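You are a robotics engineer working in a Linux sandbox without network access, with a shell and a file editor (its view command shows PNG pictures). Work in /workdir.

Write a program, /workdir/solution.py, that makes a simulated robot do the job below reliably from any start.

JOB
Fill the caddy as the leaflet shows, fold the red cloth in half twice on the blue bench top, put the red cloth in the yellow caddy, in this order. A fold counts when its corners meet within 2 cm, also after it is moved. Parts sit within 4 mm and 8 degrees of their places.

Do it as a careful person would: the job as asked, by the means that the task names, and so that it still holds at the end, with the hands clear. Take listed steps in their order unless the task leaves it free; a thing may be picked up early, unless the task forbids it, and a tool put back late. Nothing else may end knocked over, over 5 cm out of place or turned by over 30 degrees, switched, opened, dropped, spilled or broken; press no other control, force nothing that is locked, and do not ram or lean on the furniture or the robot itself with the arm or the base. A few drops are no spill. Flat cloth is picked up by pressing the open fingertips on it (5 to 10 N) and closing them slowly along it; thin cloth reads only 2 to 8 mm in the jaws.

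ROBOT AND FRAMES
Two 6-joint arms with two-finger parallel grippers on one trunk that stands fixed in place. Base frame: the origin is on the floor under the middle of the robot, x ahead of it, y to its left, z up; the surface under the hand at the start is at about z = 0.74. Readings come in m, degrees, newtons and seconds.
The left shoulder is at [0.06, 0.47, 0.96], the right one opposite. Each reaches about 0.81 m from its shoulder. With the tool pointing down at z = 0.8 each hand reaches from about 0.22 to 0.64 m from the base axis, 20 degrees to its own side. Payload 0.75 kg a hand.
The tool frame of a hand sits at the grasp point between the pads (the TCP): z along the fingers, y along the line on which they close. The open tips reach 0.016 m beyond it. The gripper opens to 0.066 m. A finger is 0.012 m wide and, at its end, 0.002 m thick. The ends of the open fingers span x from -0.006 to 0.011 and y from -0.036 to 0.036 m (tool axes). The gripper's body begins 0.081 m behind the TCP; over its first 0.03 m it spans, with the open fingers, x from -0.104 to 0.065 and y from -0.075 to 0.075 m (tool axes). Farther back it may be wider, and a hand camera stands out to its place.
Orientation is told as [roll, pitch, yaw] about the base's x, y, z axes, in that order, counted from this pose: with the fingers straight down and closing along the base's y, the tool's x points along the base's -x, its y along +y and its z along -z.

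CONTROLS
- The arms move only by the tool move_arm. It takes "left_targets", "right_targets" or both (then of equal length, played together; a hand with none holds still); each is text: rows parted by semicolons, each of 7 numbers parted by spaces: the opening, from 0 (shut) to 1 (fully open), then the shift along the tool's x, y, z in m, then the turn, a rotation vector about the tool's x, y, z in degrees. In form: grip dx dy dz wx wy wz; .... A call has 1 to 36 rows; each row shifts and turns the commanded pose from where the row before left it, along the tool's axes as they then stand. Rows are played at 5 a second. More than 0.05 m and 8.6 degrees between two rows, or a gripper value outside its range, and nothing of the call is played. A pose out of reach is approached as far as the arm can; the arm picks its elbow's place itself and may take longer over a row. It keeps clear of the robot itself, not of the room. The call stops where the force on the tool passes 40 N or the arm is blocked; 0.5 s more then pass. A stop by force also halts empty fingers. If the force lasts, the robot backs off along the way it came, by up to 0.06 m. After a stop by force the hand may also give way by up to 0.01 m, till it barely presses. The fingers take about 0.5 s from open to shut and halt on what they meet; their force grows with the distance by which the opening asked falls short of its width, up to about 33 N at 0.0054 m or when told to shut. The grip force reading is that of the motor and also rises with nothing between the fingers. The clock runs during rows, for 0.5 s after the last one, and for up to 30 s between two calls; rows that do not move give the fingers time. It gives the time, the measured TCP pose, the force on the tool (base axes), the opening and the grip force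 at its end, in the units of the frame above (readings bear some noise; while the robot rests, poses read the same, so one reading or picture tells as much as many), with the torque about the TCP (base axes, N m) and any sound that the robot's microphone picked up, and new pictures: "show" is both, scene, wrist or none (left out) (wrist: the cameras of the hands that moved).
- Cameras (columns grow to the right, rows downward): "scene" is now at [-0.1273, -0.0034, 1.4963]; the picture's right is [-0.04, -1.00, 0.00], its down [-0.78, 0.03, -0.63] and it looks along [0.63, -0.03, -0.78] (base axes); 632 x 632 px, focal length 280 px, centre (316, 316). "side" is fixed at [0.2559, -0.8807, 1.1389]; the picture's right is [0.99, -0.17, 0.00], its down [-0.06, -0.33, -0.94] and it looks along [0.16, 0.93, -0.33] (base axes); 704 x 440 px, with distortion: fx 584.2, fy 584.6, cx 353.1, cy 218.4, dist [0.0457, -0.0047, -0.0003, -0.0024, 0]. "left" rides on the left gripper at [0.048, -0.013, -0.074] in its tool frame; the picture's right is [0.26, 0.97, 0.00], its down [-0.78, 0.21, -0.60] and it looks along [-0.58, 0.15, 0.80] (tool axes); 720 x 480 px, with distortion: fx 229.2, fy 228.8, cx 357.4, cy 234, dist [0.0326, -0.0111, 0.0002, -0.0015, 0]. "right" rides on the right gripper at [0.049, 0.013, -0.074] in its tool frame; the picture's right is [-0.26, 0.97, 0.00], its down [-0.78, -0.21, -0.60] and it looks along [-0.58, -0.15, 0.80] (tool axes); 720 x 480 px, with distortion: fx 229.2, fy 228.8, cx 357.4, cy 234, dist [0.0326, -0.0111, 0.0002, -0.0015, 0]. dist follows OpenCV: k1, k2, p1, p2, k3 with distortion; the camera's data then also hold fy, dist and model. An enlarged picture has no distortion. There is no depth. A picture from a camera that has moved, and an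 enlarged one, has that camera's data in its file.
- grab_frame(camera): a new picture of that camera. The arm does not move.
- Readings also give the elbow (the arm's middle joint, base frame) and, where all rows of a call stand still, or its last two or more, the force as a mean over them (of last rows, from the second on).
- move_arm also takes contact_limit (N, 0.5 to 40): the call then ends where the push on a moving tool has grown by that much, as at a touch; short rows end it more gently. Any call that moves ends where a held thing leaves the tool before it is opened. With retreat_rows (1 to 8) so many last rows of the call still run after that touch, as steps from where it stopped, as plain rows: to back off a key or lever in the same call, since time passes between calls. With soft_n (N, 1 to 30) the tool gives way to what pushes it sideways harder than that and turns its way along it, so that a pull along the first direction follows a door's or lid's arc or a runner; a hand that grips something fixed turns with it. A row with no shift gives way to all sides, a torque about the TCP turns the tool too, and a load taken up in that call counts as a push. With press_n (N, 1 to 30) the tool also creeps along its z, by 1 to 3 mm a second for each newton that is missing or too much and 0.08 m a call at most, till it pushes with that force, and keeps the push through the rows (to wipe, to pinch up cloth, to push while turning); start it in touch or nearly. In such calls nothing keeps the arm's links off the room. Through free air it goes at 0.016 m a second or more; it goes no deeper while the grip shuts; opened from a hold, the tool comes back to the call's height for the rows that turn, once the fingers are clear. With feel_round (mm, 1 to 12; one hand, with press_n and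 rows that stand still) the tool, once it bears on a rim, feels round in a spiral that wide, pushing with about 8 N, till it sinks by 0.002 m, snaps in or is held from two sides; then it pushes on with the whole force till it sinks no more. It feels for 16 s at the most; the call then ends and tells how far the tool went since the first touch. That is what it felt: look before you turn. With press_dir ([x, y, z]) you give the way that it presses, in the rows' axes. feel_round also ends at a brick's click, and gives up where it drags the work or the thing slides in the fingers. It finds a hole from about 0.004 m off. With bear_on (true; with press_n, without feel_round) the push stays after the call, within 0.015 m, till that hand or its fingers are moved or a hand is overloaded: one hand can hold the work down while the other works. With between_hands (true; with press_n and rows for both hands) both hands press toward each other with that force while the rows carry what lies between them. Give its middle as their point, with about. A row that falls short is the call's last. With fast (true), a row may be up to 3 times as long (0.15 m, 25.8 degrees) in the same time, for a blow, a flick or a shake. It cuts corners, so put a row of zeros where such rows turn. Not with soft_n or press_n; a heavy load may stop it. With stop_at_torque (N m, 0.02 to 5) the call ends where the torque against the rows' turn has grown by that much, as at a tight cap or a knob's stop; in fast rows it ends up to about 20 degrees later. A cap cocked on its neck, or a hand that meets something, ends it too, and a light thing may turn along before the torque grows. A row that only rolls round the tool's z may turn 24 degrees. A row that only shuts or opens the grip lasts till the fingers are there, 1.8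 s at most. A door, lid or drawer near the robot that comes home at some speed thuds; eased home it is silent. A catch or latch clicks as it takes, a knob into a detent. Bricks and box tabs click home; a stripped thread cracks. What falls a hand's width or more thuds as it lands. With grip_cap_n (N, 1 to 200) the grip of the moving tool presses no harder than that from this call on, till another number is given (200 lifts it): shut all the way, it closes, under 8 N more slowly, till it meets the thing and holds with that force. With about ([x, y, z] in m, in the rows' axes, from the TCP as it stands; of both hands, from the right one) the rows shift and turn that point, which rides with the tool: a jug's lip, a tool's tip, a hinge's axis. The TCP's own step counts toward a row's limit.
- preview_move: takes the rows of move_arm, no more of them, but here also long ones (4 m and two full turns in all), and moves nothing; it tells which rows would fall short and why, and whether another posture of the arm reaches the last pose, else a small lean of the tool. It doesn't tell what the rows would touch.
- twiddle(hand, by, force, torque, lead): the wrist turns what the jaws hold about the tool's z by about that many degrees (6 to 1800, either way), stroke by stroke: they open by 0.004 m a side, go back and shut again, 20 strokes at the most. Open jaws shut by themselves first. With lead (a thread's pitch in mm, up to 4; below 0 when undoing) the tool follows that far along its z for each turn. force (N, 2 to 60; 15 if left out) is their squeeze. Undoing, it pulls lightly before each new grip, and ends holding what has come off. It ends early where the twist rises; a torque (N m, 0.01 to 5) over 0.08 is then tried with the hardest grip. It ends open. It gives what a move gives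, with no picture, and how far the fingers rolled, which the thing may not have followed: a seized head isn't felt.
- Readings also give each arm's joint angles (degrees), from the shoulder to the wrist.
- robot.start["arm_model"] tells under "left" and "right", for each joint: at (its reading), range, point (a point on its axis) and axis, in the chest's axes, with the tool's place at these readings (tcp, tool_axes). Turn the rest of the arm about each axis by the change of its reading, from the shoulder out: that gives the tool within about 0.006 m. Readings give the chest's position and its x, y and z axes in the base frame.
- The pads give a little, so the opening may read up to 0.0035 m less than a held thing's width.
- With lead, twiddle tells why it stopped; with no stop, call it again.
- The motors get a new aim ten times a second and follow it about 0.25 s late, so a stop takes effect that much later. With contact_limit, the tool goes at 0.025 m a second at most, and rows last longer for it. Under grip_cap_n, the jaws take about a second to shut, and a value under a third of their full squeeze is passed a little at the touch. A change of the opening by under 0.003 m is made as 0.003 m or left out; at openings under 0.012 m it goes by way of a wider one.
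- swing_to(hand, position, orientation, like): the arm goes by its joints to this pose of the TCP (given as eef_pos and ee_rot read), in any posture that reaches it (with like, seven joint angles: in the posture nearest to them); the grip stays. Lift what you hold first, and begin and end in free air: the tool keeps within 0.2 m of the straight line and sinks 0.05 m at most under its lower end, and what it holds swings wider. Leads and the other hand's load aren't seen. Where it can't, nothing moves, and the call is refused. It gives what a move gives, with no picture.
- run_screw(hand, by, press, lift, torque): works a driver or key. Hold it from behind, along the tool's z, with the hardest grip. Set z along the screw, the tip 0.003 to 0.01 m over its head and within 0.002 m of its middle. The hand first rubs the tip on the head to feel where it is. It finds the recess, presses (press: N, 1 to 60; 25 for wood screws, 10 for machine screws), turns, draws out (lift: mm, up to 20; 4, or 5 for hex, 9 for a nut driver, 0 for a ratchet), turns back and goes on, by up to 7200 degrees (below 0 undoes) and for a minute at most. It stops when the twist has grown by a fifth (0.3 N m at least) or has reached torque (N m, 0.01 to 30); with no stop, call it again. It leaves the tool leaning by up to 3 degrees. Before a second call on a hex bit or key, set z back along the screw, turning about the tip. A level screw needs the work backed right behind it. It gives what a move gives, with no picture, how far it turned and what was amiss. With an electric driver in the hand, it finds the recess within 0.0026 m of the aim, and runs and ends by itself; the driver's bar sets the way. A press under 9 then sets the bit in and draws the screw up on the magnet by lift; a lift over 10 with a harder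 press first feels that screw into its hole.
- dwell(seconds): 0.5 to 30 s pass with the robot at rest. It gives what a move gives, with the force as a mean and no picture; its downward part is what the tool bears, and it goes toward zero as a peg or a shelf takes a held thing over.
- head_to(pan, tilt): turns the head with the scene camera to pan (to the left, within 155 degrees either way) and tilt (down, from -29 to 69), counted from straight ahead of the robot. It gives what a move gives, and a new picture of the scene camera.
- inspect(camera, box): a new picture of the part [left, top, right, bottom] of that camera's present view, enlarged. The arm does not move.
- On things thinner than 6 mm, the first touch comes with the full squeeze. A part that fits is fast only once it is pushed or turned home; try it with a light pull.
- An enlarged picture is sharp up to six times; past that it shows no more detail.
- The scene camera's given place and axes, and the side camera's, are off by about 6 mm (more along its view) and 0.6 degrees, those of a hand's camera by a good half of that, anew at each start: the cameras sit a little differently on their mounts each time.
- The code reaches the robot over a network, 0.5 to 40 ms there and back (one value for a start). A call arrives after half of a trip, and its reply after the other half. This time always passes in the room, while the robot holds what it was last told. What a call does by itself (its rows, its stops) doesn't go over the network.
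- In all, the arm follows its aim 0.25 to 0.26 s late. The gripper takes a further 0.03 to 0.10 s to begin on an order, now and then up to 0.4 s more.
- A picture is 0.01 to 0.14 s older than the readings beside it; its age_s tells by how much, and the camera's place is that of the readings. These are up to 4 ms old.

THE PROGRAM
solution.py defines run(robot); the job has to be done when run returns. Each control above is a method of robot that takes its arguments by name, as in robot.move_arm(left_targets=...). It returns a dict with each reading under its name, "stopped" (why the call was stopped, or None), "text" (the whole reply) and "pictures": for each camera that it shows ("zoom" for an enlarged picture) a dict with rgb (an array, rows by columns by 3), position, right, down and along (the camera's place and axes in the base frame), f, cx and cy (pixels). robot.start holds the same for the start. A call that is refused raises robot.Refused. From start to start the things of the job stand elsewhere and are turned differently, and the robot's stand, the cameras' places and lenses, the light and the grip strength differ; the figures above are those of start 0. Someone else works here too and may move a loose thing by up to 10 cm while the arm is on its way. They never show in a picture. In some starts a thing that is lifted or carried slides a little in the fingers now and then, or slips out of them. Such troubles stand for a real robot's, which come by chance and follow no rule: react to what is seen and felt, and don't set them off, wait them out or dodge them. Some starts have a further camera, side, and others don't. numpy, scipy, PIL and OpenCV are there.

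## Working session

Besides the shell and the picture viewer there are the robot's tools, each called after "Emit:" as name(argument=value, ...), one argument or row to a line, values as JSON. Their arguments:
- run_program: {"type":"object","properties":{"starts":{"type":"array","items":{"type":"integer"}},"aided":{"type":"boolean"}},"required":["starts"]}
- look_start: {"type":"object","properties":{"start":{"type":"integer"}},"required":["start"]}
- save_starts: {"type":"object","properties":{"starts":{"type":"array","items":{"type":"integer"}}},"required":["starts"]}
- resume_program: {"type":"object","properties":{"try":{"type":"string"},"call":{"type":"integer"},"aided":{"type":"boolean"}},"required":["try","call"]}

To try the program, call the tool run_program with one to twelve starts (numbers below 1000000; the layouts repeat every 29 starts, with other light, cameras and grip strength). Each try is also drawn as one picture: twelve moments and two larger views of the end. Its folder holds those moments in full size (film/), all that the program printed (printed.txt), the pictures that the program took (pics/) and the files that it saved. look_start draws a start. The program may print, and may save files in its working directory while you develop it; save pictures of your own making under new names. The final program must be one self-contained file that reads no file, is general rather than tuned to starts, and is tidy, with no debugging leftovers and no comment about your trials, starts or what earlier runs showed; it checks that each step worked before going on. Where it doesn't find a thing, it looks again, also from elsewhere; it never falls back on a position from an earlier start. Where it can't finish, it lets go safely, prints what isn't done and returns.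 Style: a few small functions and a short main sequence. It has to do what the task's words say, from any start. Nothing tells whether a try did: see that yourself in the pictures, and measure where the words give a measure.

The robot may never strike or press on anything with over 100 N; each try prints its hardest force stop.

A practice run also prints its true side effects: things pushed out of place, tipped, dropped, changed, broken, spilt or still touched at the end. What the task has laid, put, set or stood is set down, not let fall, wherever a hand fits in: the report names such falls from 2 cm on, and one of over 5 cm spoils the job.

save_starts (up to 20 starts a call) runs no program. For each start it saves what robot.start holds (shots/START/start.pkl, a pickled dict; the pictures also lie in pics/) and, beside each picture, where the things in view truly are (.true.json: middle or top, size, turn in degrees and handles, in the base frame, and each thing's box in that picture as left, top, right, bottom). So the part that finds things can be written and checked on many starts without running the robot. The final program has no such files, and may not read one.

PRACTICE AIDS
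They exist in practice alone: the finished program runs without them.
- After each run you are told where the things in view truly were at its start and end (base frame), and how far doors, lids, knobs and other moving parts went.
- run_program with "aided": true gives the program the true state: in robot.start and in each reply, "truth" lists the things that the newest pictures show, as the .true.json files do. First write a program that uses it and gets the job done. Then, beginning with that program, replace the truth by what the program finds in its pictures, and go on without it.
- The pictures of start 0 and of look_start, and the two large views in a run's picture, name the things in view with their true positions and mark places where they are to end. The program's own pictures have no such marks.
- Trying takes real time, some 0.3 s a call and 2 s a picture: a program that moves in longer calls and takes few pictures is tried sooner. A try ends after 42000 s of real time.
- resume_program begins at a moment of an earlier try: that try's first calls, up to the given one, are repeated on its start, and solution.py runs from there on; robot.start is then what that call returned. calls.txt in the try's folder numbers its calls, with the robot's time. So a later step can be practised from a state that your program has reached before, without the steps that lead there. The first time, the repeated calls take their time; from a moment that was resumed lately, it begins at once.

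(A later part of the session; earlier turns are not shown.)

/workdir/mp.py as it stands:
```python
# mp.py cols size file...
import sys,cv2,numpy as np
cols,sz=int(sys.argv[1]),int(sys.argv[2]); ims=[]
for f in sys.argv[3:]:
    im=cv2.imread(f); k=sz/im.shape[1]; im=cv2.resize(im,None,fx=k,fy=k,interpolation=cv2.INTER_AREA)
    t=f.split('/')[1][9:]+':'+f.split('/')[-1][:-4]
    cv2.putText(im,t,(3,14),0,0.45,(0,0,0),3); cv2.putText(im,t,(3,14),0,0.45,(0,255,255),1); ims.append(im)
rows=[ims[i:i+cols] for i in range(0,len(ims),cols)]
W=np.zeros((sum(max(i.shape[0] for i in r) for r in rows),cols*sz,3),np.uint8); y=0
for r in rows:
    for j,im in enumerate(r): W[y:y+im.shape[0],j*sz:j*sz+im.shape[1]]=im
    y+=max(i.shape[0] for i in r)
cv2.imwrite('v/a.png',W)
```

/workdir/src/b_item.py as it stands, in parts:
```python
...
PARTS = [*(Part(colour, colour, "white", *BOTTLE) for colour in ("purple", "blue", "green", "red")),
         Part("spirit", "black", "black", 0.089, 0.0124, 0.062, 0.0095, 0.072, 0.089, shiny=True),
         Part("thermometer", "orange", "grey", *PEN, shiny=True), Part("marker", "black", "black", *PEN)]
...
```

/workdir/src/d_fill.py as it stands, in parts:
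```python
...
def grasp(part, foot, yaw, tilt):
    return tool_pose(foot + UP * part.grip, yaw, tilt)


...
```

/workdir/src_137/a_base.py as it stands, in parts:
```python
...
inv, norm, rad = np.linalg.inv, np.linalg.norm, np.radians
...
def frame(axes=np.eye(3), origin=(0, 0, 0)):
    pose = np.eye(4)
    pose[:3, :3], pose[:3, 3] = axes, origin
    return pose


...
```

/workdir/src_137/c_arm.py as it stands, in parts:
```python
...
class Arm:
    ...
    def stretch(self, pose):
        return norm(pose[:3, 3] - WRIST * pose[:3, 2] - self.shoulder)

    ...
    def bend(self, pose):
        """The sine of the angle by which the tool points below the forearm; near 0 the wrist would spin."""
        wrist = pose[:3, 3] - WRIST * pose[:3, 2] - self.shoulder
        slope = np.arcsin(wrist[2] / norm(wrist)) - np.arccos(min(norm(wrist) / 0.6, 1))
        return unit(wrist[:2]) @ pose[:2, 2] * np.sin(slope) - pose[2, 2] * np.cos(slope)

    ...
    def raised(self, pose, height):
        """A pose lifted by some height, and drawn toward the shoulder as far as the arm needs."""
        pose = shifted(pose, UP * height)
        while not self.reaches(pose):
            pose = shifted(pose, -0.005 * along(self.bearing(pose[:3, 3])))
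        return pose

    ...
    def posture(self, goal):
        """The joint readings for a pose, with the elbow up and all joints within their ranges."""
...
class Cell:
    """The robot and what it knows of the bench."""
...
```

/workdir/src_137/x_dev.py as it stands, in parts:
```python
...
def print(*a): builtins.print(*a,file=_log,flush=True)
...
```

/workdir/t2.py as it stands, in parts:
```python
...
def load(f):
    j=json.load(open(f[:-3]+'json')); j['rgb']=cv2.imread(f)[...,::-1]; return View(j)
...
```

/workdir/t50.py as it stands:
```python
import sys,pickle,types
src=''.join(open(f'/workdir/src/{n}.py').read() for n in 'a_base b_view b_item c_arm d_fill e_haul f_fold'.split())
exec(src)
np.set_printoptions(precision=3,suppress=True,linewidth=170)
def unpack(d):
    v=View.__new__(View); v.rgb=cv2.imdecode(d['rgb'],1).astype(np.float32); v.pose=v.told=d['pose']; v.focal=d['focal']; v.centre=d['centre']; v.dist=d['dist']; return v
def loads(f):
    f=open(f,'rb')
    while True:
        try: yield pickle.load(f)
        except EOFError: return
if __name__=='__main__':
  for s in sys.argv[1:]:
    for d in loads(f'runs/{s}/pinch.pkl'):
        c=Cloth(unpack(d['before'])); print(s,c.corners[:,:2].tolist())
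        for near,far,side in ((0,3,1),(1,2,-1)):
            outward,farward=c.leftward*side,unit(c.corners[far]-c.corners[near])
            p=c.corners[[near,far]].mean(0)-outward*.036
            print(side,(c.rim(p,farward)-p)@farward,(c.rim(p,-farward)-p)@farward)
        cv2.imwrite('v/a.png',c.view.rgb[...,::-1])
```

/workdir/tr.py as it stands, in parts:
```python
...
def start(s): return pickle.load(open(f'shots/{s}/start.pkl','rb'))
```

Emit:
run_program(
  starts=[271,272,273,266,258,274,275,276,277,278,279,280],
  aided=true,
)

```text
start 271: the program ran to its end; ended at 753 s after 721 calls; force stops 0; side effects: none; picture: runs/138_start271/film.png
truly, at the start (base frame, m): red capped bottle middle [0.289, -0.432, 0.782], turned -123.0 degrees; green capped bottle middle [0.248, -0.049, 0.782], turned 91.0 degrees; blue capped bottle middle [0.25, -0.113, 0.782], turned 57.0 degrees; purple capped bottle middle [0.268, -0.302, 0.782], turned 114.0 degrees; small spirit bottle middle [0.303, -0.028, 0.785], turned 63.0 degrees; thermometer case middle [0.599, -0.004, 0.807], turned -94.0 degrees; black labelling marker middle [0.602, 0.044, 0.807], turned -94.0 degrees; red cloth middle [0.41, 0.204, 0.741], its own corners [[0.246, 0.395, 0.741], [0.266, 0.012, 0.742], [0.565, 0.019, 0.741], [0.545, 0.401, 0.741]], 100% lying open; blue bench top top [0.56, 0.105, 0.74], turned -90.0 degrees; yellow caddy top [0.455, -0.172, 0.745], turned -90.0 degrees; yellow caddy middle [0.455, -0.2, 0.757], turned -90.0 degrees; pen stand middle [0.601, 0.02, 0.755], turned -94.0 degrees
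truly, at the end (base frame, m): red capped bottle middle [0.356, -0.301, 0.787], turned -104.0 degrees; green capped bottle middle [0.403, -0.299, 0.787], turned 51.0 degrees; blue capped bottle middle [0.45, -0.3, 0.787], turned 15.0 degrees; purple capped bottle middle [0.498, -0.3, 0.787], turned 94.0 degrees; small spirit bottle middle [0.535, -0.3, 0.789], turned 63.0 degrees; thermometer case middle [0.49, -0.171, 0.753], turned -149.0 degrees; black labelling marker middle [0.563, -0.317, 0.807], turned -136.0 degrees; red cloth middle [0.41, 0.204, 0.741], its own corners [[0.246, 0.395, 0.741], [0.266, 0.012, 0.742], [0.565, 0.019, 0.741], [0.545, 0.401, 0.741]], 100% lying open; blue bench top top [0.56, 0.105, 0.74], turned -90.0 degrees; yellow caddy top [0.455, -0.172, 0.745], turned -90.0 degrees; blue cool pack middle [0.31, -0.905, 0.748], turned -6.0 degrees

start 272: the program ran to its end; ended at 748 s after 654 calls; force stops 0; side effects: none; picture: runs/138_start272/film.png
truly, at the start (base frame, m): red capped bottle middle [0.441, -0.057, 0.782], turned 107.0 degrees; green capped bottle middle [0.527, -0.088, 0.782], turned 82.0 degrees; blue capped bottle middle [0.258, -0.264, 0.782], turned -56.0 degrees; purple capped bottle middle [0.278, -0.095, 0.782], turned -170.0 degrees; small spirit bottle middle [0.366, -0.072, 0.785], turned -2.0 degrees; thermometer case middle [0.599, -0.009, 0.807], turned -98.0 degrees; black labelling marker middle [0.605, 0.039, 0.807], turned -98.0 degrees; red cloth middle [0.384, 0.208, 0.741], its own corners [[0.218, 0.397, 0.741], [0.242, 0.015, 0.742], [0.54, 0.025, 0.741], [0.517, 0.406, 0.741]], 100% lying open; blue bench top top [0.56, 0.105, 0.74], turned -90.0 degrees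; yellow caddy top [0.48, -0.325, 0.745], turned 110.0 degrees; yellow caddy middle [0.471, -0.299, 0.757], turned 110.0 degrees; pen stand middle [0.602, 0.015, 0.755], turned -98.0 degrees; leaflet middle [0.757, 0.182, 0.873], turned -92.0 degrees
truly, at the end (base frame, m): red capped bottle middle [0.554, -0.191, 0.787], turned 138.0 degrees; green capped bottle middle [0.507, -0.201, 0.787], turned 109.0 degrees; blue capped bottle middle [0.461, -0.213, 0.787], turned -20.0 degrees; purple capped bottle middle [0.416, -0.224, 0.787], turned 163.0 degrees; small spirit bottle middle [0.38, -0.233, 0.789], turned -21.0 degrees; thermometer case middle [0.355, -0.258, 0.807], turned -110.0 degrees; black labelling marker middle [0.347, -0.224, 0.808], turned -135.0 degrees; red cloth middle [0.483, -0.339, 0.753], its own corners [[0.434, -0.439, 0.752], [0.441, -0.436, 0.746], [0.431, -0.439, 0.746], [0.438, -0.435, 0.75]], 26% lying open; blue bench top top [0.56, 0.105, 0.74], turned -90.0 degrees; yellow caddy top [0.488, -0.338, 0.745], turned 104.0 degrees; blue cool pack middle [0.31, -0.905, 0.748], turned -6.0 degrees

start 273: the program ran to its end; ended at 617 s after 561 calls; force stops 0; side effects: none; picture: runs/138_start273/film.png
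truly, at the start (base frame, m): red capped bottle middle [0.269, -0.446, 0.782], turned -63.0 degrees; green capped bottle middle [0.274, -0.356, 0.782], turned -107.0 degrees; blue capped bottle middle [0.263, -0.554, 0.782], turned -49.0 degrees; purple capped bottle middle [0.42, -0.227, 0.782], turned 9.0 degrees; small spirit bottle middle [0.35, -0.222, 0.785], turned 122.0 degrees; thermometer case middle [0.643, -0.229, 0.807], turned -94.0 degrees; black labelling marker middle [0.646, -0.181, 0.807], turned -94.0 degrees; red cloth middle [0.415, 0.072, 0.741], its own corners [[0.259, 0.269, 0.741], [0.263, -0.113, 0.742], [0.562, -0.119, 0.741], [0.558, 0.263, 0.741]], 100% lying open; blue bench top top [0.56, -0.095, 0.74], turned -90.0 degrees; yellow caddy top [0.467, -0.477, 0.745], turned 75.0 degrees; yellow caddy middle [0.474, -0.45, 0.757], turned 75.0 degrees; leaflet middle [0.682, 0.089, 0.873], turned -89.0 degrees; pen stand middle [0.645, -0.205, 0.755], turned -94.0 degrees
truly, at the end (base frame, m): red capped bottle middle [0.602, -0.399, 0.787], turned -29.0 degrees; green capped bottle middle [0.557, -0.383, 0.787], turned -90.0 degrees; blue capped bottle middle [0.511, -0.368, 0.787], turned 15.0 degrees; purple capped bottle middle [0.467, -0.352, 0.787], turned -2.0 degrees; small spirit bottle middle [0.433, -0.341, 0.789], turned 98.0 degrees; thermometer case middle [0.398, -0.348, 0.807], turned -96.0 degrees; black labelling marker middle [0.409, -0.315, 0.808], turned -122.0 degrees; red cloth middle [0.475, -0.484, 0.755], its own corners [[0.375, -0.533, 0.753], [0.387, -0.544, 0.746], [0.373, -0.536, 0.747], [0.385, -0.539, 0.749]], 25% lying open; blue bench top top [0.56, -0.095, 0.74], turned -90.0 degrees; yellow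 caddy top [0.466, -0.488, 0.745], turned 72.0 degrees; yellow caddy middle [0.475, -0.461, 0.757], turned 72.0 degrees

start 266: the program ran to its end; ended at 751 s after 620 calls; force stops 0; side effects: none; picture: runs/138_start266/film.png
truly, at the start (base frame, m): red capped bottle middle [0.425, -0.064, 0.782], turned -15.0 degrees; green capped bottle middle [0.255, -0.274, 0.782], turned 129.0 degrees; blue capped bottle middle [0.324, -0.402, 0.782], turned 24.0 degrees; purple capped bottle middle [0.341, -0.031, 0.782], turned 10.0 degrees; small spirit bottle middle [0.258, -0.141, 0.785], turned -146.0 degrees; thermometer case middle [0.545, -0.059, 0.807], turned -55.0 degrees; black labelling marker middle [0.518, -0.02, 0.807], turned -55.0 degrees; red cloth middle [0.401, 0.272, 0.741], its own corners [[0.262, 0.482, 0.741], [0.234, 0.1, 0.742], [0.531, 0.069, 0.741], [0.559, 0.45, 0.741]], 100% lying open; blue bench top top [0.56, 0.105, 0.74], turned -90.0 degrees; yellow caddy top [0.507, -0.285, 0.745], turned 81.0 degrees; yellow caddy middle [0.511, -0.257, 0.757], turned 81.0 degrees; pen stand middle [0.531, -0.039, 0.755], turned -55.0 degrees
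truly, at the end (base frame, m): red capped bottle middle [0.635, -0.207, 0.787], turned -25.0 degrees; green capped bottle middle [0.589, -0.195, 0.787], turned 116.0 degrees; blue capped bottle middle [0.544, -0.182, 0.787], turned 58.0 degrees; purple capped bottle middle [0.497, -0.168, 0.787], turned -15.0 degrees; small spirit bottle middle [0.461, -0.159, 0.789], turned -171.0 degrees; thermometer case middle [0.428, -0.169, 0.807], turned -67.0 degrees; black labelling marker middle [0.437, -0.135, 0.807], turned -63.0 degrees; red cloth middle [0.517, -0.298, 0.754], its own corners [[0.42, -0.355, 0.752], [0.429, -0.361, 0.746], [0.418, -0.351, 0.748], [0.428, -0.355, 0.75]], 26% lying open; blue bench top top [0.56, 0.105, 0.74], turned -90.0 degrees; yellow caddy top [0.505, -0.304, 0.745], turned 75.0 degrees; blue cool pack middle [0.31, -0.905, 0.748], turned -6.0 degrees

start 258: the program ran to its end; ended at 727 s after 600 calls; force stops 0; side effects: none; picture: runs/138_start258/film.png
truly, at the start (base frame, m): red capped bottle middle [0.277, -0.309, 0.782], turned 68.0 degrees; green capped bottle middle [0.304, -0.063, 0.782], turned 6.0 degrees; blue capped bottle middle [0.363, -0.399, 0.782], turned 19.0 degrees; purple capped bottle middle [0.257, -0.128, 0.782], turned -161.0 degrees; small spirit bottle middle [0.481, -0.031, 0.785], turned 89.0 degrees; thermometer case middle [0.607, -0.024, 0.807], turned -87.0 degrees; black labelling marker middle [0.605, 0.024, 0.807], turned -87.0 degrees; red cloth middle [0.414, 0.266, 0.741], its own corners [[0.259, 0.464, 0.741], [0.261, 0.082, 0.742], [0.56, 0.074, 0.741], [0.558, 0.456, 0.741]], 100% lying open; blue bench top top [0.56, 0.105, 0.74], turned -90.0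 degrees; yellow caddy top [0.445, -0.22, 0.745], turned 0.0 degrees; yellow caddy middle [0.473, -0.22, 0.757], turned 0.0 degrees; pen stand middle [0.606, 0.0, 0.755], turned -87.0 degrees
truly, at the end (base frame, m): red capped bottle middle [0.571, -0.316, 0.787], turned 50.0 degrees; green capped bottle middle [0.57, -0.268, 0.787], turned -36.0 degrees; blue capped bottle middle [0.569, -0.221, 0.787], turned 32.0 degrees; purple capped bottle middle [0.567, -0.174, 0.787], turned 171.0 degrees; small spirit bottle middle [0.568, -0.136, 0.789], turned 71.0 degrees; thermometer case middle [0.549, -0.107, 0.807], turned -80.0 degrees; black labelling marker middle [0.584, -0.107, 0.807], turned -125.0 degrees; red cloth middle [0.443, -0.219, 0.755], its own corners [[0.358, -0.148, 0.753], [0.359, -0.159, 0.746], [0.361, -0.143, 0.747], [0.361, -0.153, 0.75]], 25% lying open; blue bench top top [0.56, 0.105, 0.74], turned -90.0 degrees; yellow caddy top [0.441, -0.218, 0.745], turned 1.0 degrees; blue cool pack middle [0.31, -0.905, 0.748], turned -6.0 degrees

start 274: the program ran to its end; ended at 801 s after 688 calls; force stops 0; side effects: none; picture: runs/138_start274/film.png
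truly, at the start (base frame, m): red capped bottle middle [0.283, -0.189, 0.782], turned -89.0 degrees; green capped bottle middle [0.312, -0.008, 0.782], turned -150.0 degrees; blue capped bottle middle [0.361, -0.354, 0.782], turned -113.0 degrees; purple capped bottle middle [0.32, -0.129, 0.782], turned 176.0 degrees; small spirit bottle middle [0.489, 0.019, 0.785], turned 104.0 degrees; thermometer case middle [0.65, 0.046, 0.807], turned -92.0 degrees; black labelling marker middle [0.651, 0.094, 0.807], turned -92.0 degrees; red cloth middle [0.447, 0.284, 0.741], its own corners [[0.285, 0.476, 0.741], [0.302, 0.094, 0.742], [0.6, 0.098, 0.741], [0.583, 0.479, 0.741]], 100% lying open; blue bench top top [0.61, 0.155, 0.74], turned -90.0 degrees; yellow caddy top [0.505, -0.122, 0.745], turned -90.0 degrees; yellow caddy middle [0.505, -0.15, 0.757], turned -90.0 degrees; pen stand middle [0.651, 0.07, 0.755], turned -92.0 degrees
truly, at the end (base frame, m): red capped bottle middle [0.426, -0.249, 0.787], turned -103.0 degrees; green capped bottle middle [0.472, -0.246, 0.787], turned -177.0 degrees; blue capped bottle middle [0.519, -0.243, 0.787], turned -98.0 degrees; purple capped bottle middle [0.566, -0.239, 0.787], turned 150.0 degrees; small spirit bottle middle [0.604, -0.235, 0.789], turned 124.0 degrees; thermometer case middle [0.632, -0.215, 0.807], turned -142.0 degrees; black labelling marker middle [0.635, -0.25, 0.807], turned -142.0 degrees; red cloth middle [0.512, -0.121, 0.751], its own corners [[0.585, -0.04, 0.751], [0.585, -0.036, 0.746], [0.6, -0.037, 0.746], [0.581, -0.039, 0.749]], 28% lying open; blue bench top top [0.61, 0.155, 0.74], turned -90.0 degrees; yellow caddy top [0.515, -0.114, 0.745], turned -86.0 degrees; blue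 cool pack middle [0.36, -0.855, 0.748], turned -6.0 degrees

start 275: the program ran to its end; ended at 706 s after 651 calls; force stops 0; side effects: none; picture: runs/138_start275/film.png
truly, at the start (base frame, m): red capped bottle middle [0.285, -0.339, 0.782], turned -99.0 degrees; green capped bottle middle [0.22, -0.378, 0.782], turned 176.0 degrees; blue capped bottle middle [0.285, -0.238, 0.782], turned -159.0 degrees; purple capped bottle middle [0.408, -0.484, 0.782], turned 85.0 degrees; small spirit bottle middle [0.252, -0.16, 0.785], turned 67.0 degrees; thermometer case middle [0.606, -0.09, 0.807], turned -92.0 degrees; black labelling marker middle [0.608, -0.042, 0.807], turned -92.0 degrees; red cloth middle [0.387, 0.146, 0.741], its own corners [[0.242, 0.352, 0.741], [0.225, -0.03, 0.742], [0.523, -0.053, 0.741], [0.54, 0.328, 0.741]], 100% lying open; blue bench top top [0.56, 0.005, 0.74], turned -90.0 degrees; yellow caddy top [0.455, -0.272, 0.745], turned -90.0 degrees; yellow caddy middle [0.455, -0.3, 0.757], turned -90.0 degrees; pen stand middle [0.607, -0.066, 0.755], turned -92.0 degrees; leaflet middle [0.76, 0.035, 0.873], turned -87.0 degrees
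truly, at the end (base frame, m): red capped bottle middle [0.361, -0.402, 0.787], turned -135.0 degrees; green capped bottle middle [0.408, -0.401, 0.787], turned 150.0 degrees; blue capped bottle middle [0.456, -0.401, 0.787], turned 162.0 degrees; purple capped bottle middle [0.502, -0.401, 0.787], turned 97.0 degrees; small spirit bottle middle [0.538, -0.401, 0.789], turned -24.0 degrees; thermometer case middle [0.569, -0.382, 0.807], turned -123.0 degrees; black labelling marker middle [0.569, -0.418, 0.808], turned -101.0 degrees; red cloth middle [0.455, -0.277, 0.752], its own corners [[0.532, -0.201, 0.751], [0.528, -0.195, 0.746], [0.539, -0.197, 0.747], [0.527, -0.2, 0.749]], 27% lying open; blue bench top top [0.56, 0.005, 0.74], turned -90.0 degrees; yellow caddy top [0.459, -0.272, 0.745], turned -90.0 degrees

start 276: the program ran to its end; ended at 637 s after 575 calls; force stops 0; side effects: none; picture: runs/138_start276/film.png
truly, at the start (base frame, m): red capped bottle middle [0.269, -0.39, 0.782], turned 78.0 degrees; green capped bottle middle [0.504, -0.156, 0.782], turned 27.0 degrees; blue capped bottle middle [0.258, -0.124, 0.782], turned -127.0 degrees; purple capped bottle middle [0.266, -0.27, 0.782], turned -100.0 degrees; small spirit bottle middle [0.333, -0.142, 0.785], turned -177.0 degrees; thermometer case middle [0.601, -0.099, 0.807], turned -97.0 degrees; black labelling marker middle [0.606, -0.051, 0.807], turned -97.0 degrees; red cloth middle [0.405, 0.165, 0.741], its own corners [[0.226, 0.342, 0.741], [0.277, -0.037, 0.742], [0.574, -0.007, 0.741], [0.524, 0.372, 0.741]], 100% lying open; blue bench top top [0.56, 0.005, 0.74], turned -90.0 degrees; yellow caddy top [0.47, -0.416, 0.745], turned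 52.0 degrees; yellow caddy middle [0.487, -0.394, 0.757], turned 52.0 degrees; pen stand middle [0.603, -0.075, 0.755], turned -97.0 degrees
truly, at the end (base frame, m): red capped bottle middle [0.625, -0.38, 0.787], turned 78.0 degrees; green capped bottle middle [0.589, -0.351, 0.787], turned 17.0 degrees; blue capped bottle middle [0.552, -0.321, 0.787], turned -158.0 degrees; purple capped bottle middle [0.515, -0.29, 0.787], turned -123.0 degrees; small spirit bottle middle [0.488, -0.268, 0.789], turned 162.0 degrees; thermometer case middle [0.453, -0.263, 0.807], turned -94.0 degrees; black labelling marker middle [0.474, -0.236, 0.807], turned -116.0 degrees; red cloth middle [0.478, -0.417, 0.752], its own corners [[0.369, -0.425, 0.752], [0.372, -0.425, 0.746], [0.363, -0.419, 0.747], [0.369, -0.426, 0.75]], 28% lying open; blue bench top top [0.56, 0.005, 0.74], turned -90.0 degrees; yellow caddy top [0.468, -0.417, 0.745], turned 51.0 degrees

start 277: the program ran to its end; ended at 694 s after 595 calls; force stops 0; side effects: none; picture: runs/138_start277/film.png
truly, at the start (base frame, m): red capped bottle middle [0.245, -0.377, 0.782], turned -179.0 degrees; green capped bottle middle [0.29, -0.186, 0.782], turned -55.0 degrees; blue capped bottle middle [0.268, -0.467, 0.782], turned 67.0 degrees; purple capped bottle middle [0.285, -0.256, 0.782], turned -70.0 degrees; small spirit bottle middle [0.296, -0.33, 0.785], turned 51.0 degrees; thermometer case middle [0.594, -0.124, 0.807], turned -88.0 degrees; black labelling marker middle [0.593, -0.076, 0.807], turned -88.0 degrees; red cloth middle [0.383, 0.118, 0.741], its own corners [[0.239, 0.324, 0.741], [0.221, -0.058, 0.742], [0.518, -0.081, 0.741], [0.537, 0.3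, 0.741]], 100% lying open; blue bench top top [0.56, 0.005, 0.74], turned -90.0 degrees; yellow caddy top [0.521, -0.32, 0.745], turned -121.0 degrees; pen stand middle [0.593, -0.1, 0.755], turned -88.0 degrees; yellow caddy middle [0.507, -0.344, 0.757], turned -121.0 degrees; leaflet middle [0.765, 0.106, 0.873], turned -94.0 degrees
truly, at the end (base frame, m): red capped bottle middle [0.381, -0.39, 0.787], turned 178.0 degrees; green capped bottle middle [0.423, -0.412, 0.787], turned -91.0 degrees; blue capped bottle middle [0.464, -0.434, 0.787], turned 92.0 degrees; purple capped bottle middle [0.506, -0.456, 0.787], turned -91.0 degrees; small spirit bottle middle [0.538, -0.473, 0.789], turned 57.0 degrees; thermometer case middle [0.573, -0.472, 0.807], turned -151.0 degrees; black labelling marker middle [0.557, -0.502, 0.807], turned -129.0 degrees; red cloth middle [0.52, -0.328, 0.752], its own corners [[0.622, -0.297, 0.751], [0.619, -0.288, 0.746], [0.631, -0.295, 0.746], [0.623, -0.293, 0.75]], 28% lying open; blue bench top top [0.56, 0.005, 0.74], turned -90.0 degrees; yellow caddy top [0.527, -0.323, 0.745], turned -118.0 degrees

start 278: the program ran to its end; ended at 781 s after 653 calls; force stops 0; side effects: none; picture: runs/138_start278/film.png
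truly, at the start (base frame, m): red capped bottle middle [0.284, -0.278, 0.782], turned 172.0 degrees; green capped bottle middle [0.231, 0.011, 0.782], turned -156.0 degrees; blue capped bottle middle [0.329, -0.41, 0.782], turned 44.0 degrees; purple capped bottle middle [0.265, -0.171, 0.782], turned 130.0 degrees; small spirit bottle middle [0.48, -0.023, 0.785], turned 166.0 degrees; thermometer case middle [0.608, 0.017, 0.807], turned -90.0 degrees; black labelling marker middle [0.608, 0.065, 0.807], turned -90.0 degrees; red cloth middle [0.415, 0.232, 0.741], its own corners [[0.245, 0.417, 0.741], [0.277, 0.036, 0.742], [0.576, 0.052, 0.741], [0.544, 0.433, 0.741]], 100% lying open; blue bench top top [0.56, 0.105, 0.74], turned -90.0 degrees; yellow caddy top [0.455, -0.172, 0.745], turned -90.0 degrees; yellow caddy middle [0.455, -0.2, 0.757], turned -90.0 degrees; pen stand middle [0.608, 0.041, 0.755], turned -90.0 degrees
truly, at the end (base frame, m): red capped bottle middle [0.372, -0.298, 0.787], turned 169.0 degrees; green capped bottle middle [0.418, -0.293, 0.787], turned 171.0 degrees; blue capped bottle middle [0.465, -0.288, 0.787], turned 61.0 degrees; purple capped bottle middle [0.513, -0.284, 0.787], turned 101.0 degrees; small spirit bottle middle [0.55, -0.279, 0.789], turned -165.0 degrees; thermometer case middle [0.578, -0.258, 0.807], turned -139.0 degrees; black labelling marker middle [0.581, -0.293, 0.807], turned -117.0 degrees; red cloth middle [0.461, -0.159, 0.751], its own corners [[0.528, -0.074, 0.752], [0.527, -0.076, 0.746], [0.539, -0.072, 0.747], [0.531, -0.073, 0.751]], 28% lying open; blue bench top top [0.56, 0.105, 0.74], turned -90.0 degrees; yellow caddy top [0.457, -0.16, 0.745], turned -84.0 degrees; blue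 cool pack middle [0.31, -0.905, 0.748], turned -6.0 degrees

start 279: the program ran to its end; ended at 535 s after 496 calls; force stops 0; side effects: none; picture: runs/138_start279/film.png
truly, at the start (base frame, m): red capped bottle middle [0.262, -0.442, 0.782], turned -156.0 degrees; green capped bottle middle [0.267, -0.274, 0.782], turned 77.0 degrees; blue capped bottle middle [0.276, -0.057, 0.782], turned 17.0 degrees; purple capped bottle middle [0.418, -0.019, 0.782], turned -122.0 degrees; small spirit bottle middle [0.265, -0.355, 0.785], turned -49.0 degrees; thermometer case middle [0.607, 0.036, 0.807], turned -89.0 degrees; black labelling marker middle [0.605, 0.084, 0.807], turned -89.0 degrees; red cloth middle [0.407, 0.264, 0.741], its own corners [[0.26, 0.468, 0.741], [0.247, 0.086, 0.742], [0.545, 0.067, 0.741], [0.558, 0.448, 0.741]], 100% lying open; blue bench top top [0.56, 0.105, 0.74], turned -90.0 degrees; yellow caddy top [0.531, -0.277, 0.745], turned 139.0 degrees; yellow caddy middle [0.51, -0.259, 0.757], turned 139.0 degrees
truly, at the end (base frame, m): red capped bottle middle [0.498, -0.119, 0.787], turned -147.0 degrees; green capped bottle middle [0.468, -0.154, 0.787], turned 56.0 degrees; blue capped bottle middle [0.437, -0.19, 0.787], turned -25.0 degrees; purple capped bottle middle [0.406, -0.226, 0.787], turned -132.0 degrees; small spirit bottle middle [0.382, -0.255, 0.789], turned -50.0 degrees; thermometer case middle [0.377, -0.288, 0.807], turned -118.0 degrees; black labelling marker middle [0.101, -0.183, 0.053], turned 166.0 degrees; red cloth middle [0.407, 0.264, 0.741], its own corners [[0.26, 0.468, 0.741], [0.247, 0.086, 0.742], [0.545, 0.067, 0.741], [0.558, 0.448, 0.741]], 100%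 lying open; blue bench top top [0.56, 0.105, 0.74], turned -90.0 degrees; yellow caddy top [0.531, -0.277, 0.745], turned 139.0 degrees; blue cool pack middle [0.31, -0.905, 0.748], turned -6.0 degrees

start 280: the program ran to its end; ended at 767 s after 647 calls; force stops 0; side effects: none; picture: runs/138_start280/film.png
truly, at the start (base frame, m): red capped bottle middle [0.289, -0.35, 0.782], turned 92.0 degrees; green capped bottle middle [0.371, -0.133, 0.782], turned 115.0 degrees; blue capped bottle middle [0.24, -0.276, 0.782], turned -91.0 degrees; purple capped bottle middle [0.265, -0.432, 0.782], turned -9.0 degrees; small spirit bottle middle [0.232, -0.227, 0.785], turned -100.0 degrees; thermometer case middle [0.604, -0.099, 0.807], turned -100.0 degrees; black labelling marker middle [0.612, -0.052, 0.807], turned -100.0 degrees; red cloth middle [0.418, 0.088, 0.741], its own corners [[0.254, 0.279, 0.741], [0.274, -0.103, 0.742], [0.573, -0.097, 0.741], [0.553, 0.285, 0.741]], 100% lying open; blue bench top top [0.56, 0.005, 0.74], turned -90.0 degrees; yellow caddy top [0.509, -0.32, 0.745], turned -172.0 degrees; yellow caddy middle [0.481, -0.324, 0.757], turned -172.0 degrees; pen stand middle [0.608, -0.076, 0.755], turned -100.0 degrees
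truly, at the end (base frame, m): red capped bottle middle [0.4, -0.213, 0.787], turned 70.0 degrees; green capped bottle middle [0.399, -0.26, 0.787], turned 71.0 degrees; blue capped bottle middle [0.398, -0.307, 0.787], turned -134.0 degrees; purple capped bottle middle [0.398, -0.355, 0.787], turned -12.0 degrees; small spirit bottle middle [0.398, -0.393, 0.789], turned -143.0 degrees; thermometer case middle [0.415, -0.422, 0.807], turned -69.0 degrees; black labelling marker middle [0.38, -0.421, 0.808], turned -144.0 degrees; red cloth middle [0.525, -0.307, 0.753], its own corners [[0.599, -0.385, 0.751], [0.605, -0.384, 0.746], [0.603, -0.395, 0.746], [0.598, -0.38, 0.749]], 27% lying open; blue bench top top [0.56, 0.005, 0.74], turned -90.0 degrees; yellow caddy top [0.526, -0.314, 0.745], turned 179.0 degrees
```

```bash
cd /workdir && python3 sm.py 138 | sed -E 's/\{[^}]*\}//g' | cut -c1-300; grep -A22 "loc thermometer" runs/138_start271/log.txt | head -24 | cut -c1-200;  grep -A22 "loc marker" runs/138_start279/log.txt | head -50 | cut -c1-200; grep -h -A2 "^eased" runs/138_*/log.txt | grep -v "^--" | cut -c1-140 | sed -E 's/ t [0-9.]+ \[[^]]*\]//' | paste - - - | sed -E 's/\(array\([^)]*\), -?[0-9]+,//; s/gap [0-9. ]+//g; s/ +/ /g'
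```

```text
258 L26 %pu+ %bl+ ~th1 %th+ ~ma0 FILL@411 Q1/0 f1:14/13 d[0,-1] f2:15 1h turn:15 hang:17 laid:18 in:15 bay:15 1h bay:16 The job is done.
266 L5 %bl+ %gr+ %re+ %th- FILL@403  Q7/-1 f1:15/15 d[2,-2] f2:16 2h turn:16 hang:17 laid:16 in:15 bay:15 1h bay:15 The job is done.
271 L10 <nd has fallen short of its aim> <thermometer is no longer there> <thermometer is no longer there> <thermometer is no longer there> ~ma1 <nd has fallen short of its aim> <nd has fallen short of its aim> <thermometer is no longer there> Stopped, because not in its hole: thermometer
272 L11 %re+ ~th2 ~ma1 FILL@410   Q-1/0 f1:13/11 d[-1,0] f2:11 1h turn:12 hang:14 laid:13 in:10 bay:10 1h bay:10 The job is done.
273 L12 %ma+ FILL@302  Q-2/-5 f1:16/16 d[-2,-1] f2:18 1h turn:19 hang:18 laid:19 in:18 bay:18 1h bay:18 The job is done.
274 L13 ~th0 %th+ ~ma1 %ma+ FILL@410  Q1/2 f1:12/10 d[-1,5] f2:14 2h turn:14 hang:13 laid:13 in:16 bay:16 2h bay:19 The job is done.
275 L14 ~ma1 FILL@339  Q3/0 f1:14/12 d[-1,1] f2:13 2h turn:13 hang:14 laid:14 in:13 bay:13 2h bay:13 The job is done.
276 L15 %re+ ~ma2 FILL@324  Q-7/-5 f1:11/11 d[4,1] f2:10 1h turn:11 hang:12 laid:11 in:11 bay:11 1h bay:11 The job is done.
277 L16 %re+ FILL@307  Q5/5 f1:15/13 d[-2,1] f2:14 2h turn:14 hang:15 laid:14 in:20 bay:20 2h bay:14 The job is done.
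278 L17 %sp+ ~th1 ~ma1 FILL@387  Q5/3 f1:11/16 d[2,2] f2:15 2h turn:14 hang:16 laid:16 in:13 bay:13 2h bay:13 The job is done.
279 L18 ~th2 %th- ~ma2 <marker is no longer there> Stopped, because not in its hole: marker
280 L19 ~ma1 %ma+ FILL@334  Q-8/-1 f1:13/11 d[-1,5] f2:15 4h turn:16 hang:14 laid:14 in:16 bay:16 2h bay:16 The job is done.
loc thermometer [ 0.61  -0.004  0.741] (array([ 5.3,  0.6, -3.7]), -176, 0)
plan right [ 0.461 -0.11   0.745] [44. 40. 40.] 
take thermometer right 0.74 [-10.    0.2   4.5  -0.4   0.5  -0. ]
shut r t 247.6 [ 0.601 -0.002  0.86 ] [-1.3  1.2  0.   0.3  0.2  0.3] F [-10.0, -9.5, 1.1] gap 0.0146 23.3
held 1 0.8 0.81 [-1.1  0.5  2.1 -1.2  0.7 -0. ] [-2.6 -0.5  2.  -1.8  1.8  0. ] foot [79.5 -1.4 80.2] cap [-1.6  0.2  0.2]
held 2 0.83 0.65 [-0.7 -0.4 -0.1 -0.3  0.5 -0. ] [ 4.3  2.1 -0.3  0.8 -1.6 -0. ] foot [80.1 -1.3 79.7] cap [-1.7  0.1  0.4]
  low [-1.7  0.2 31.1] 0.002 0.0 [0.5, 3.0, 4.0]
  low [-2.1  0.3 28.1] 0.002 0.0 [-0.4, 1.4, 3.5]
  low [-1.4  1.1 26.9] 0.002 0.3 [1.1, 3.6, 3.5]
  low [-3.9  1.3 23.7] 0.002 0.0 [0.9, 2.3, 3.2]
  low [-3.4  0.5 22.1] 0.002 0.0 [0.0, 3.2, 4.9]
TEXT 262.6 right hand out of reach, approached as far as the arm can: row 1 (row 1: the arm can't take that pose from this posture; short by 0.009 m and 2.0 degrees)
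TEXT 265.6 right hand out of reach, approached as far as the arm can: row 1 (row 1: the arm can't take that pose from this posture; short by 0.012 m and 1.0 degrees)
a hand has fallen short of its aim; trying again
over 160 1.2
cand thermometer 0.003 0.01 [ 0.504 -0.615  0.743] [-0.     0.002  1.   ]
cand thermometer 0.06 0.04 [ 0.488 -0.595  0.739] [ 0.036 -0.056  0.998]
cand thermometer 0.003 0.1 [ 0.498 -0.54   0.74 ] [0.002 0.001 1.   ]
cand thermometer 0.06 0.09 [ 0.494 -0.536  0.74 ] [0.062 0.055 0.997]
cand thermometer 0.003 0.0 [ 0.401 -0.616  0.742] [-0.002  0.     1.   ]
cand thermometer 0.06 0.03 [ 0.415 -0.626  0.744] [-0.041 -0.014  0.999]
cand thermometer 0.003 0.36 [ 0.744 -0.51   0.744] [-0.    -0.001  1.   ]
cand thermometer 0.06 0.4 [ 0.758 -0.518  0.74 ] [-0.068  0.045  0.997]
--
loc marker [0.62  0.092 0.743] (array([19.3,  1.5, -2. ]), 177, 0)
plan left [ 0.4  -0.06  0.74] [ 30. -30. 300.] 
take marker left 0.72 [-16.5  -0.2   1.8  -0.4  -0.6   0. ]
shut l t 344.0 [0.604 0.09  0.86 ] [ 0.5 -1.2  0.1  0.2 -0.4 -0.6] F [-9.6, 7.6, 1.7] gap 0.0148 19.0
held 1 0.82 0.84 [ 3.6 -2.4 -0.4 -0.7 -2.   0. ] [ 3.5 -2.4 -0.1 -0.8 -2.3 -0. ] foot [ 56.3  -0.2 100.5] cap [ 2.5 -0.2 -0. ]
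held 1 0.89 0.8 [-0.1  0.   0.4 -0.2 -0.4  0. ] [ 0.2 -0.1  0.6 -0.4 -0.8 -0. ] foot [ 56.2  -0.2 100.1] cap [ 3.3 -0.2 -0.9]
  low [ 0.   0.3 31.1] 0.002 1.4 [2.6, -4.3, 4.6]
  low [-0.2  0.2 28.7] 0.002 0.8 [2.4, -4.5, 3.7]
  low [-0.2  0.3 25.5] 0.002 0.0 [0.1, -1.7, 3.9]
  low [-0.7  0.9 22.2] 0.002 0.0 [-1.9, 1.4, 3.5]
  low [ 0.6 -1.4 22.4] 0.002 1.9 [2.3, -4.9, 4.3]
  low [ 1.  -1.5 20.2] 0.002 1.9 [4.9, -8.4, 7.0]
  low [ 1.1 -2.  20.2] 0.002 4.1 [-0.7, 0.9, 6.8]
  low [ 1.1 -1.5 20.2] 0.002 6.2 [1.9, -3.9, 7.3]
eased l t 361.2 [ 0.402 -0.061  0.855] [-0.1  0.1 -0.  -0.   0.1 -0. ] F [2.3, -4.5, 6.6] gap 0.0148 19.9
stood marker (array([-0.1,  2.5, -0.5]), -154, 2)
opened l t 363.5 [ 0.402 -0.061  0.855] [-0.  -0.1  0.  -0.   0.   0. ] F [-2.5, 3.2, -1.0] gap 0.0429 0.0
TEXT 365.5 heard: thud, thud
over 224 0.4
cand marker 0.003 0.3 [ 0.361 -0.239  0.739] [-0.002  0.001  1.   ]
cand marker 0.06 0.36 [ 0.367 -0.235  0.739] [-0.043 -0.033  0.999]
cand marker 0.003 0.27 [ 0.743 -0.493  0.744] [0.    0.003 1.   ]
cand marker 0.06 0.32 [ 0.745 -0.504  0.745] [-0.015  0.03   0.999]
--
loc marker [0.678 0.091 0.739] (array([576.9, 276.5, 748.7]), -77, 89)
plan left [ 0.38 -0.14  0.74] [ 46. -30. 300.] 
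take marker left 0.32 [20.5  9.3 -9.  -1.5  0.8 -0. ]
opened l t 478.5 [0.644 0.11  0.889] [-0.3 -0.3 -2.   0.   0.1 -0. ] F [-1.6, 0.6, -1.2] gap 0.0522 0.0
the marker is no longer there; trying again
over 225 0.4
cand marker 0.003 0.3 [ 0.361 -0.238  0.739] [ 0.003 -0.     1.   ]
cand marker 0.06 0.35 [ 0.366 -0.235  0.74 ] [-0.05  -0.032  0.998]
cand marker 0.003 0.21 [ 0.374 -0.186  0.744] [-0.002 -0.002  1.   ]
cand marker 0.06 0.26 [ 0.377 -0.193  0.745] [-0.049  0.06   0.997]
cand marker 0.003 0.26 [ 0.341 -0.227  0.745] [ 0.002 -0.002  1.   ]
cand marker 0.06 0.28 [ 0.348 -0.234  0.745] [-0.052  0.064  0.997]
cand marker 0.003 0.3 [ 0.744 -0.498  0.744] [0.002 0.002 1.   ]
cand marker 0.06 0.32 [ 0.741 -0.5    0.744] [0.025 0.063 0.998]
cand marker 0.003 0.27 [ 0.369 -0.249  0.744] [0. 0. 1.]
cand marker 0.06 0.35 [ 0.372 -0.252  0.742] [-0.014  0.026  1.   ]
cand marker 0.003 0.08 [ 0.199 -0.517  0.741] [ 0.    -0.003  1.   ]
cand marker 0.06 0.11 [ 0.198 -0.51   0.742] [ 0.014 -0.073  0.997]
cand marker 0.003 0.14 [ 0.239 -0.475  0.743] [ 0.001 -0.003  1.   ]
cand marker 0.06 0.17 [ 0.239 -0.484  0.739] [0.001 0.053 0.999]
cand marker 0.003 0.25 [ 0.39  -0.2    0.744] [ 0.002 -0.     1.   ]
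cand marker 0.06 0.26 [ 0.395 -0.198  0.744] [-0.04  -0.014  0.999]
cand marker 0.003 0.29 [ 0.369 -0.223  0.74 ] [-0.002  0.001  1.   ]
eased r [ 0.2 0.1 0. -0. -0. -0. ] F [-3.5, -3.5, 6.1] 	stood thermometer 1)	opened r [ 0.2 -0.4 -0.2 0. 0. -0.2] F [1.3, 2.2, 1.2] 
eased l [ 0.3 0.3 -0. -0.1 0.2 0.6] F [-3.4, 4.4, 4.4] 	stood marker 0)	opened l [ 0.3 0. 0.2 0.1 -0.2 -0.1] F [2.0, -2.4, 1.5] 
eased l [-0.3 0.7 -0.1 0.4 0.1 -0.1] F [-8.9, 13.7, 3.6] 	stood marker 1)	opened l [ 0.1 0.6 -2.7 0.2 0.1 0. ] F [-4.9, 6.3, 1.3] 
eased r [-0.1 0.1 0. -0. -0.1 0.1] F [-1.0, -1.4, 4.4] 	stood thermometer 2)	opened r [-0.2 0.1 -0. -0.1 -0.1 0.2] F [0.2, 0.0, -0.4] 
eased l [ 0. -0.2 0. 0. -0. 0. ] F [-2.4, 5.4, 4.1] 	stood marker 1)	opened l [-1.1 0.3 -1.7 0.2 0.1 -0.3] F [2.4, -1.9, 2.7] 
eased l [ 0.1 0. -0. 0. -0. 0.1] F [-2.6, 3.4, 5.4] 	stood thermometer 0)	opened l [ 1.4 1.8 -2.8 0.5 -0.3 0.1] F [-0.5, 1.9, 3.3] 
eased l [ 0.7 0.4 0.3 -0.1 0.3 0.1] F [1.7, -1.5, 3.3] 	stood marker 1)	opened l [ 0.1 0.3 -1.2 0. -0.1 0.1] F [-2.2, 3.6, 2.0] 
eased r [ 0. -0. 0.1 -0. -0. -0. ] F [-3.4, -3.2, 4.4] 	stood marker 1)	opened r [-1.1 -0.6 -2.1 -0.2 0.3 0.1] F [2.0, 2.8, 3.6] 
eased r [-0.1 0.1 -0. -0.1 0. -0.1] F [-3.8, -5.0, 8.5] 	stood marker 2)	opened r [-1.1 -0.1 -4.8 -0.1 0.5 -0.2] F [0.2, 0.8, 4.7] 
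eased l [-0.3 -0.2 -0.1 -0.1 -0.1 0.1] F [0.4, 0.9, 5.4] 	stood thermometer 1)	opened l [-0. 0.9 -4.1 0.3 0.1 -0. ] F [-1.6, 5.0, 2.7] 
eased l [ 0. -0.1 0. -0.1 0. -0. ] F [-1.5, 4.1, 4.8] 	stood marker 1)	opened l [-0.1 -0.2 -0. -0. 0. -0. ] F [-1.8, 3.0, 2.7] 
eased l [-0.1 0.1 0. -0. 0. -0. ] F [-2.2, 4.5, 6.2] 	stood thermometer 2)	opened l [ 0.1 -0.1 0.1 0. -0. 0. ] F [-3.9, 4.8, -0.1] 
eased l [-0.1 0.1 -0. -0. 0.1 -0. ] F [2.3, -4.5, 6.6] 	stood marker 2)	opened l [-0. -0.1 0. -0. 0. 0. ] F [-2.5, 3.2, -1.0] 
eased r [ 0.2 -0.4 -0.1 0.1 0.2 -0.3] F [-3.3, -0.4, 7.1] 	stood marker 1)	opened r [-0.4 0.2 -0.2 -0.1 -0.1 0.4] F [2.4, -0.3, 1.3] 
```

```bash
cd /workdir && awk '$2>357 && $2<369' runs/138_start279/calls.txt | cut -c1-160; ls runs/138_start279/pics | grep png | awk -F_ '$1>310 && $1<350' | tr '\n' ' '; cat > t86.py <<'EOF'
from t50 import *
s=pickle.load(open('shots/10/start.pkl','rb')); cell=Cell(types.SimpleNamespace(start=s)); a=cell.right
for z in (0,0.035,0.09):
    p=a.raised(grasp(PARTS[5],np.array([0.461,-0.11,0.745]),rad(40),rad(44)),z)
    print(np.degrees(a.posture(p)),a.bend(p),a.bend(p@frame(origin=(0,0,-.055))),a.stretch(p))
print(np.degrees(a.limits))
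a=cell.left
for z in (0,0.035,0.09):
    p=a.raised(grasp(PARTS[5],np.array([0.402,-0.061,0.741]),rad(300),rad(30)),z)
    print(p[:3,3],np.degrees(a.posture(p)),a.bend(p),a.bend(p@frame(origin=(0,0,-.055))),a.stretch(p))
EOF
python3 t86.py
```

```text
326 357.5 s move_arm
327 358.3 s move_arm
328 359.0 s move_arm
329 359.8 s move_arm
330 360.5 s move_arm
331 361.2 s move_arm
332 361.3 s inspect
333 363.5 s move_arm
334 365.5 s move_arm
335 367.9 s swing_to
336 368.0 s inspect
337 368.5 s inspect
315_zoom.png 317_zoom.png 319_zoom.png 341_zoom.png 342_zoom.png 343_zoom.png 344_zoom.png 345_zoom.png 348_zoom.png [ 42.593  24.968 107.934 -29.555   3.644  31.326] 0.0740693022005453 0.12301383292894175 0.40240846200883307
[ 42.593  20.719 106.613 -11.676   8.921  13.36 ] 0.17049948056999126 0.23084705060881094 0.40761664281657534
[ 42.594  15.135 102.996  -5.82   18.028   7.357] 0.3258138183196497 0.39723034574856825 0.42158131257031056
[[-175.  175.]
 [-104.   70.]
 [   2.  178.]
 [-175.  175.]
 [-105.  126.]
 [-175.  175.]]
[ 0.402 -0.061  0.855] [56.692 44.039 66.722  2.607 39.359 -4.938] 0.6510014816404127 0.67577682793726 0.5360060957219335
[ 0.402 -0.061  0.89 ] [56.692 41.499 64.425  2.372 44.192 -4.623] 0.7131988789674524 0.7426238867702181 0.5415670690727535
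[ 0.402 -0.061  0.945] [56.692 38.788 58.609  2.078 52.713 -4.181] 0.8106131035668542 0.8422608587896705 0.5546723800472765
```

```bash
cd /workdir && cat > solution.py <<'EOF'
def run(robot):
    def show(tag):
        r=robot.grab_frame(camera='left'); t=[t for t in r['truth'] if 'marker' in t['name']]
        print(tag,r.get('time_s'),[(x['centre'],x['tilt'],x['yaw']) for x in t])
    show('start')
    g=robot.start.get('left_finger_gap',0.0148)
    r=robot.move_arm(left_targets=';'.join(f'{(g+x)/0.066} 0 0 0 0 0 0' for x in (0.003,0.007,0.028))); print(r['time_s'],r['left_finger_gap'])
    for i in range(4): show('open')
    for i in range(4):
        robot.dwell(seconds=0.5); show('dwell')
EOF
```

```text
(no output)
```

Emit:
resume_program(
  try="138_start279",
  call=332,
  aided=true,
)

```text
start 279: the program ran to its end; ended at 368 s after 14 calls; force stops 0; side effects: none; picture: runs/139_start279/film.png
truly, at the start (base frame, m): red capped bottle middle [0.262, -0.442, 0.782], turned -156.0 degrees; green capped bottle middle [0.267, -0.274, 0.782], turned 77.0 degrees; blue capped bottle middle [0.276, -0.057, 0.782], turned 17.0 degrees; purple capped bottle middle [0.418, -0.019, 0.782], turned -122.0 degrees; small spirit bottle middle [0.265, -0.355, 0.785], turned -49.0 degrees; thermometer case middle [0.607, 0.036, 0.807], turned -89.0 degrees; black labelling marker middle [0.605, 0.084, 0.807], turned -89.0 degrees; red cloth middle [0.407, 0.264, 0.741], its own corners [[0.26, 0.468, 0.741], [0.247, 0.086, 0.742], [0.545, 0.067, 0.741], [0.558, 0.448, 0.741]], 100% lying open; blue bench top top [0.56, 0.105, 0.74], turned -90.0 degrees; yellow caddy top [0.531, -0.277, 0.745], turned 139.0 degrees; yellow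 caddy middle [0.51, -0.259, 0.757], turned 139.0 degrees
truly, at the end (base frame, m): red capped bottle middle [0.498, -0.119, 0.787], turned -147.0 degrees; green capped bottle middle [0.469, -0.154, 0.787], turned 57.0 degrees; blue capped bottle middle [0.437, -0.189, 0.787], turned -23.0 degrees; purple capped bottle middle [0.406, -0.226, 0.787], turned -132.0 degrees; small spirit bottle middle [0.382, -0.255, 0.789], turned -50.0 degrees; thermometer case middle [0.377, -0.288, 0.807], turned -118.0 degrees; black labelling marker middle [0.402, -0.062, 0.803], turned -117.0 degrees; red cloth middle [0.407, 0.264, 0.741], its own corners [[0.26, 0.468, 0.741], [0.247, 0.086, 0.742], [0.545, 0.067, 0.741], [0.558, 0.448, 0.741]], 100% lying open; blue bench top top [0.56, 0.105, 0.74], turned -90.0 degrees; yellow caddy top [0.531, -0.277, 0.745], turned 139.0 degrees; yellow caddy middle [0.51, -0.259, 0.757], turned 139.0 degrees; pen stand middle [0.605, 0.06, 0.755], turned -88.0 degrees; blue cool pack middle [0.31, -0.905, 0.748], turned -6.0 degrees
start None [([0.402, -0.065, 0.803], 2, -117.0)]
363.8 0.0429
open None [([0.402, -0.066, 0.803], 3, -117.0)]
open None [([0.402, -0.065, 0.803], 2, -117.0)]
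open None [([0.4, -0.063, 0.803], 1, -117.0)]
open None [([0.399, -0.061, 0.803], 2, -117.0)]
dwell None [([0.399, -0.066, 0.803], 3, -117.0)]
dwell None [([0.398, -0.064, 0.803], 3, -117.0)]
dwell None [([0.398, -0.064, 0.803], 2, -117.0)]
dwell None [([0.402, -0.062, 0.803], 2, -117.0)]
```

```bash
cd /workdir && python3 mp.py 3 480 runs/139_start279/pics/00[125]_left.png; cat > solution.py <<'EOF'
def run(robot):
    def show(tag,c='left'):
        r=robot.grab_frame(camera=c); t=[t for t in r['truth'] if 'marker' in t['name']]
        print(tag,r.get('time_s'),[(x['centre'],x['tilt'],x['yaw']) for x in t])
    print(robot.start['text'][:600])
    show('start'); show('s','scene'); show('s')
EOF
```

```text
[ WARN:0@0.009] global loadsave.cpp:275 findDecoder imread_('runs/139_start279/pics/00[125]_left.png'): can't open/read file: check file path/integrity
Traceback (most recent call last):
  File "/workdir/mp.py", line 5, in <module>
    im=cv2.imread(f); k=sz/im.shape[1]; im=cv2.resize(im,None,fx=k,fy=k,interpolation=cv2.INTER_AREA)
                           ^^^^^^^^
AttributeError: 'NoneType' object has no attribute 'shape'
```

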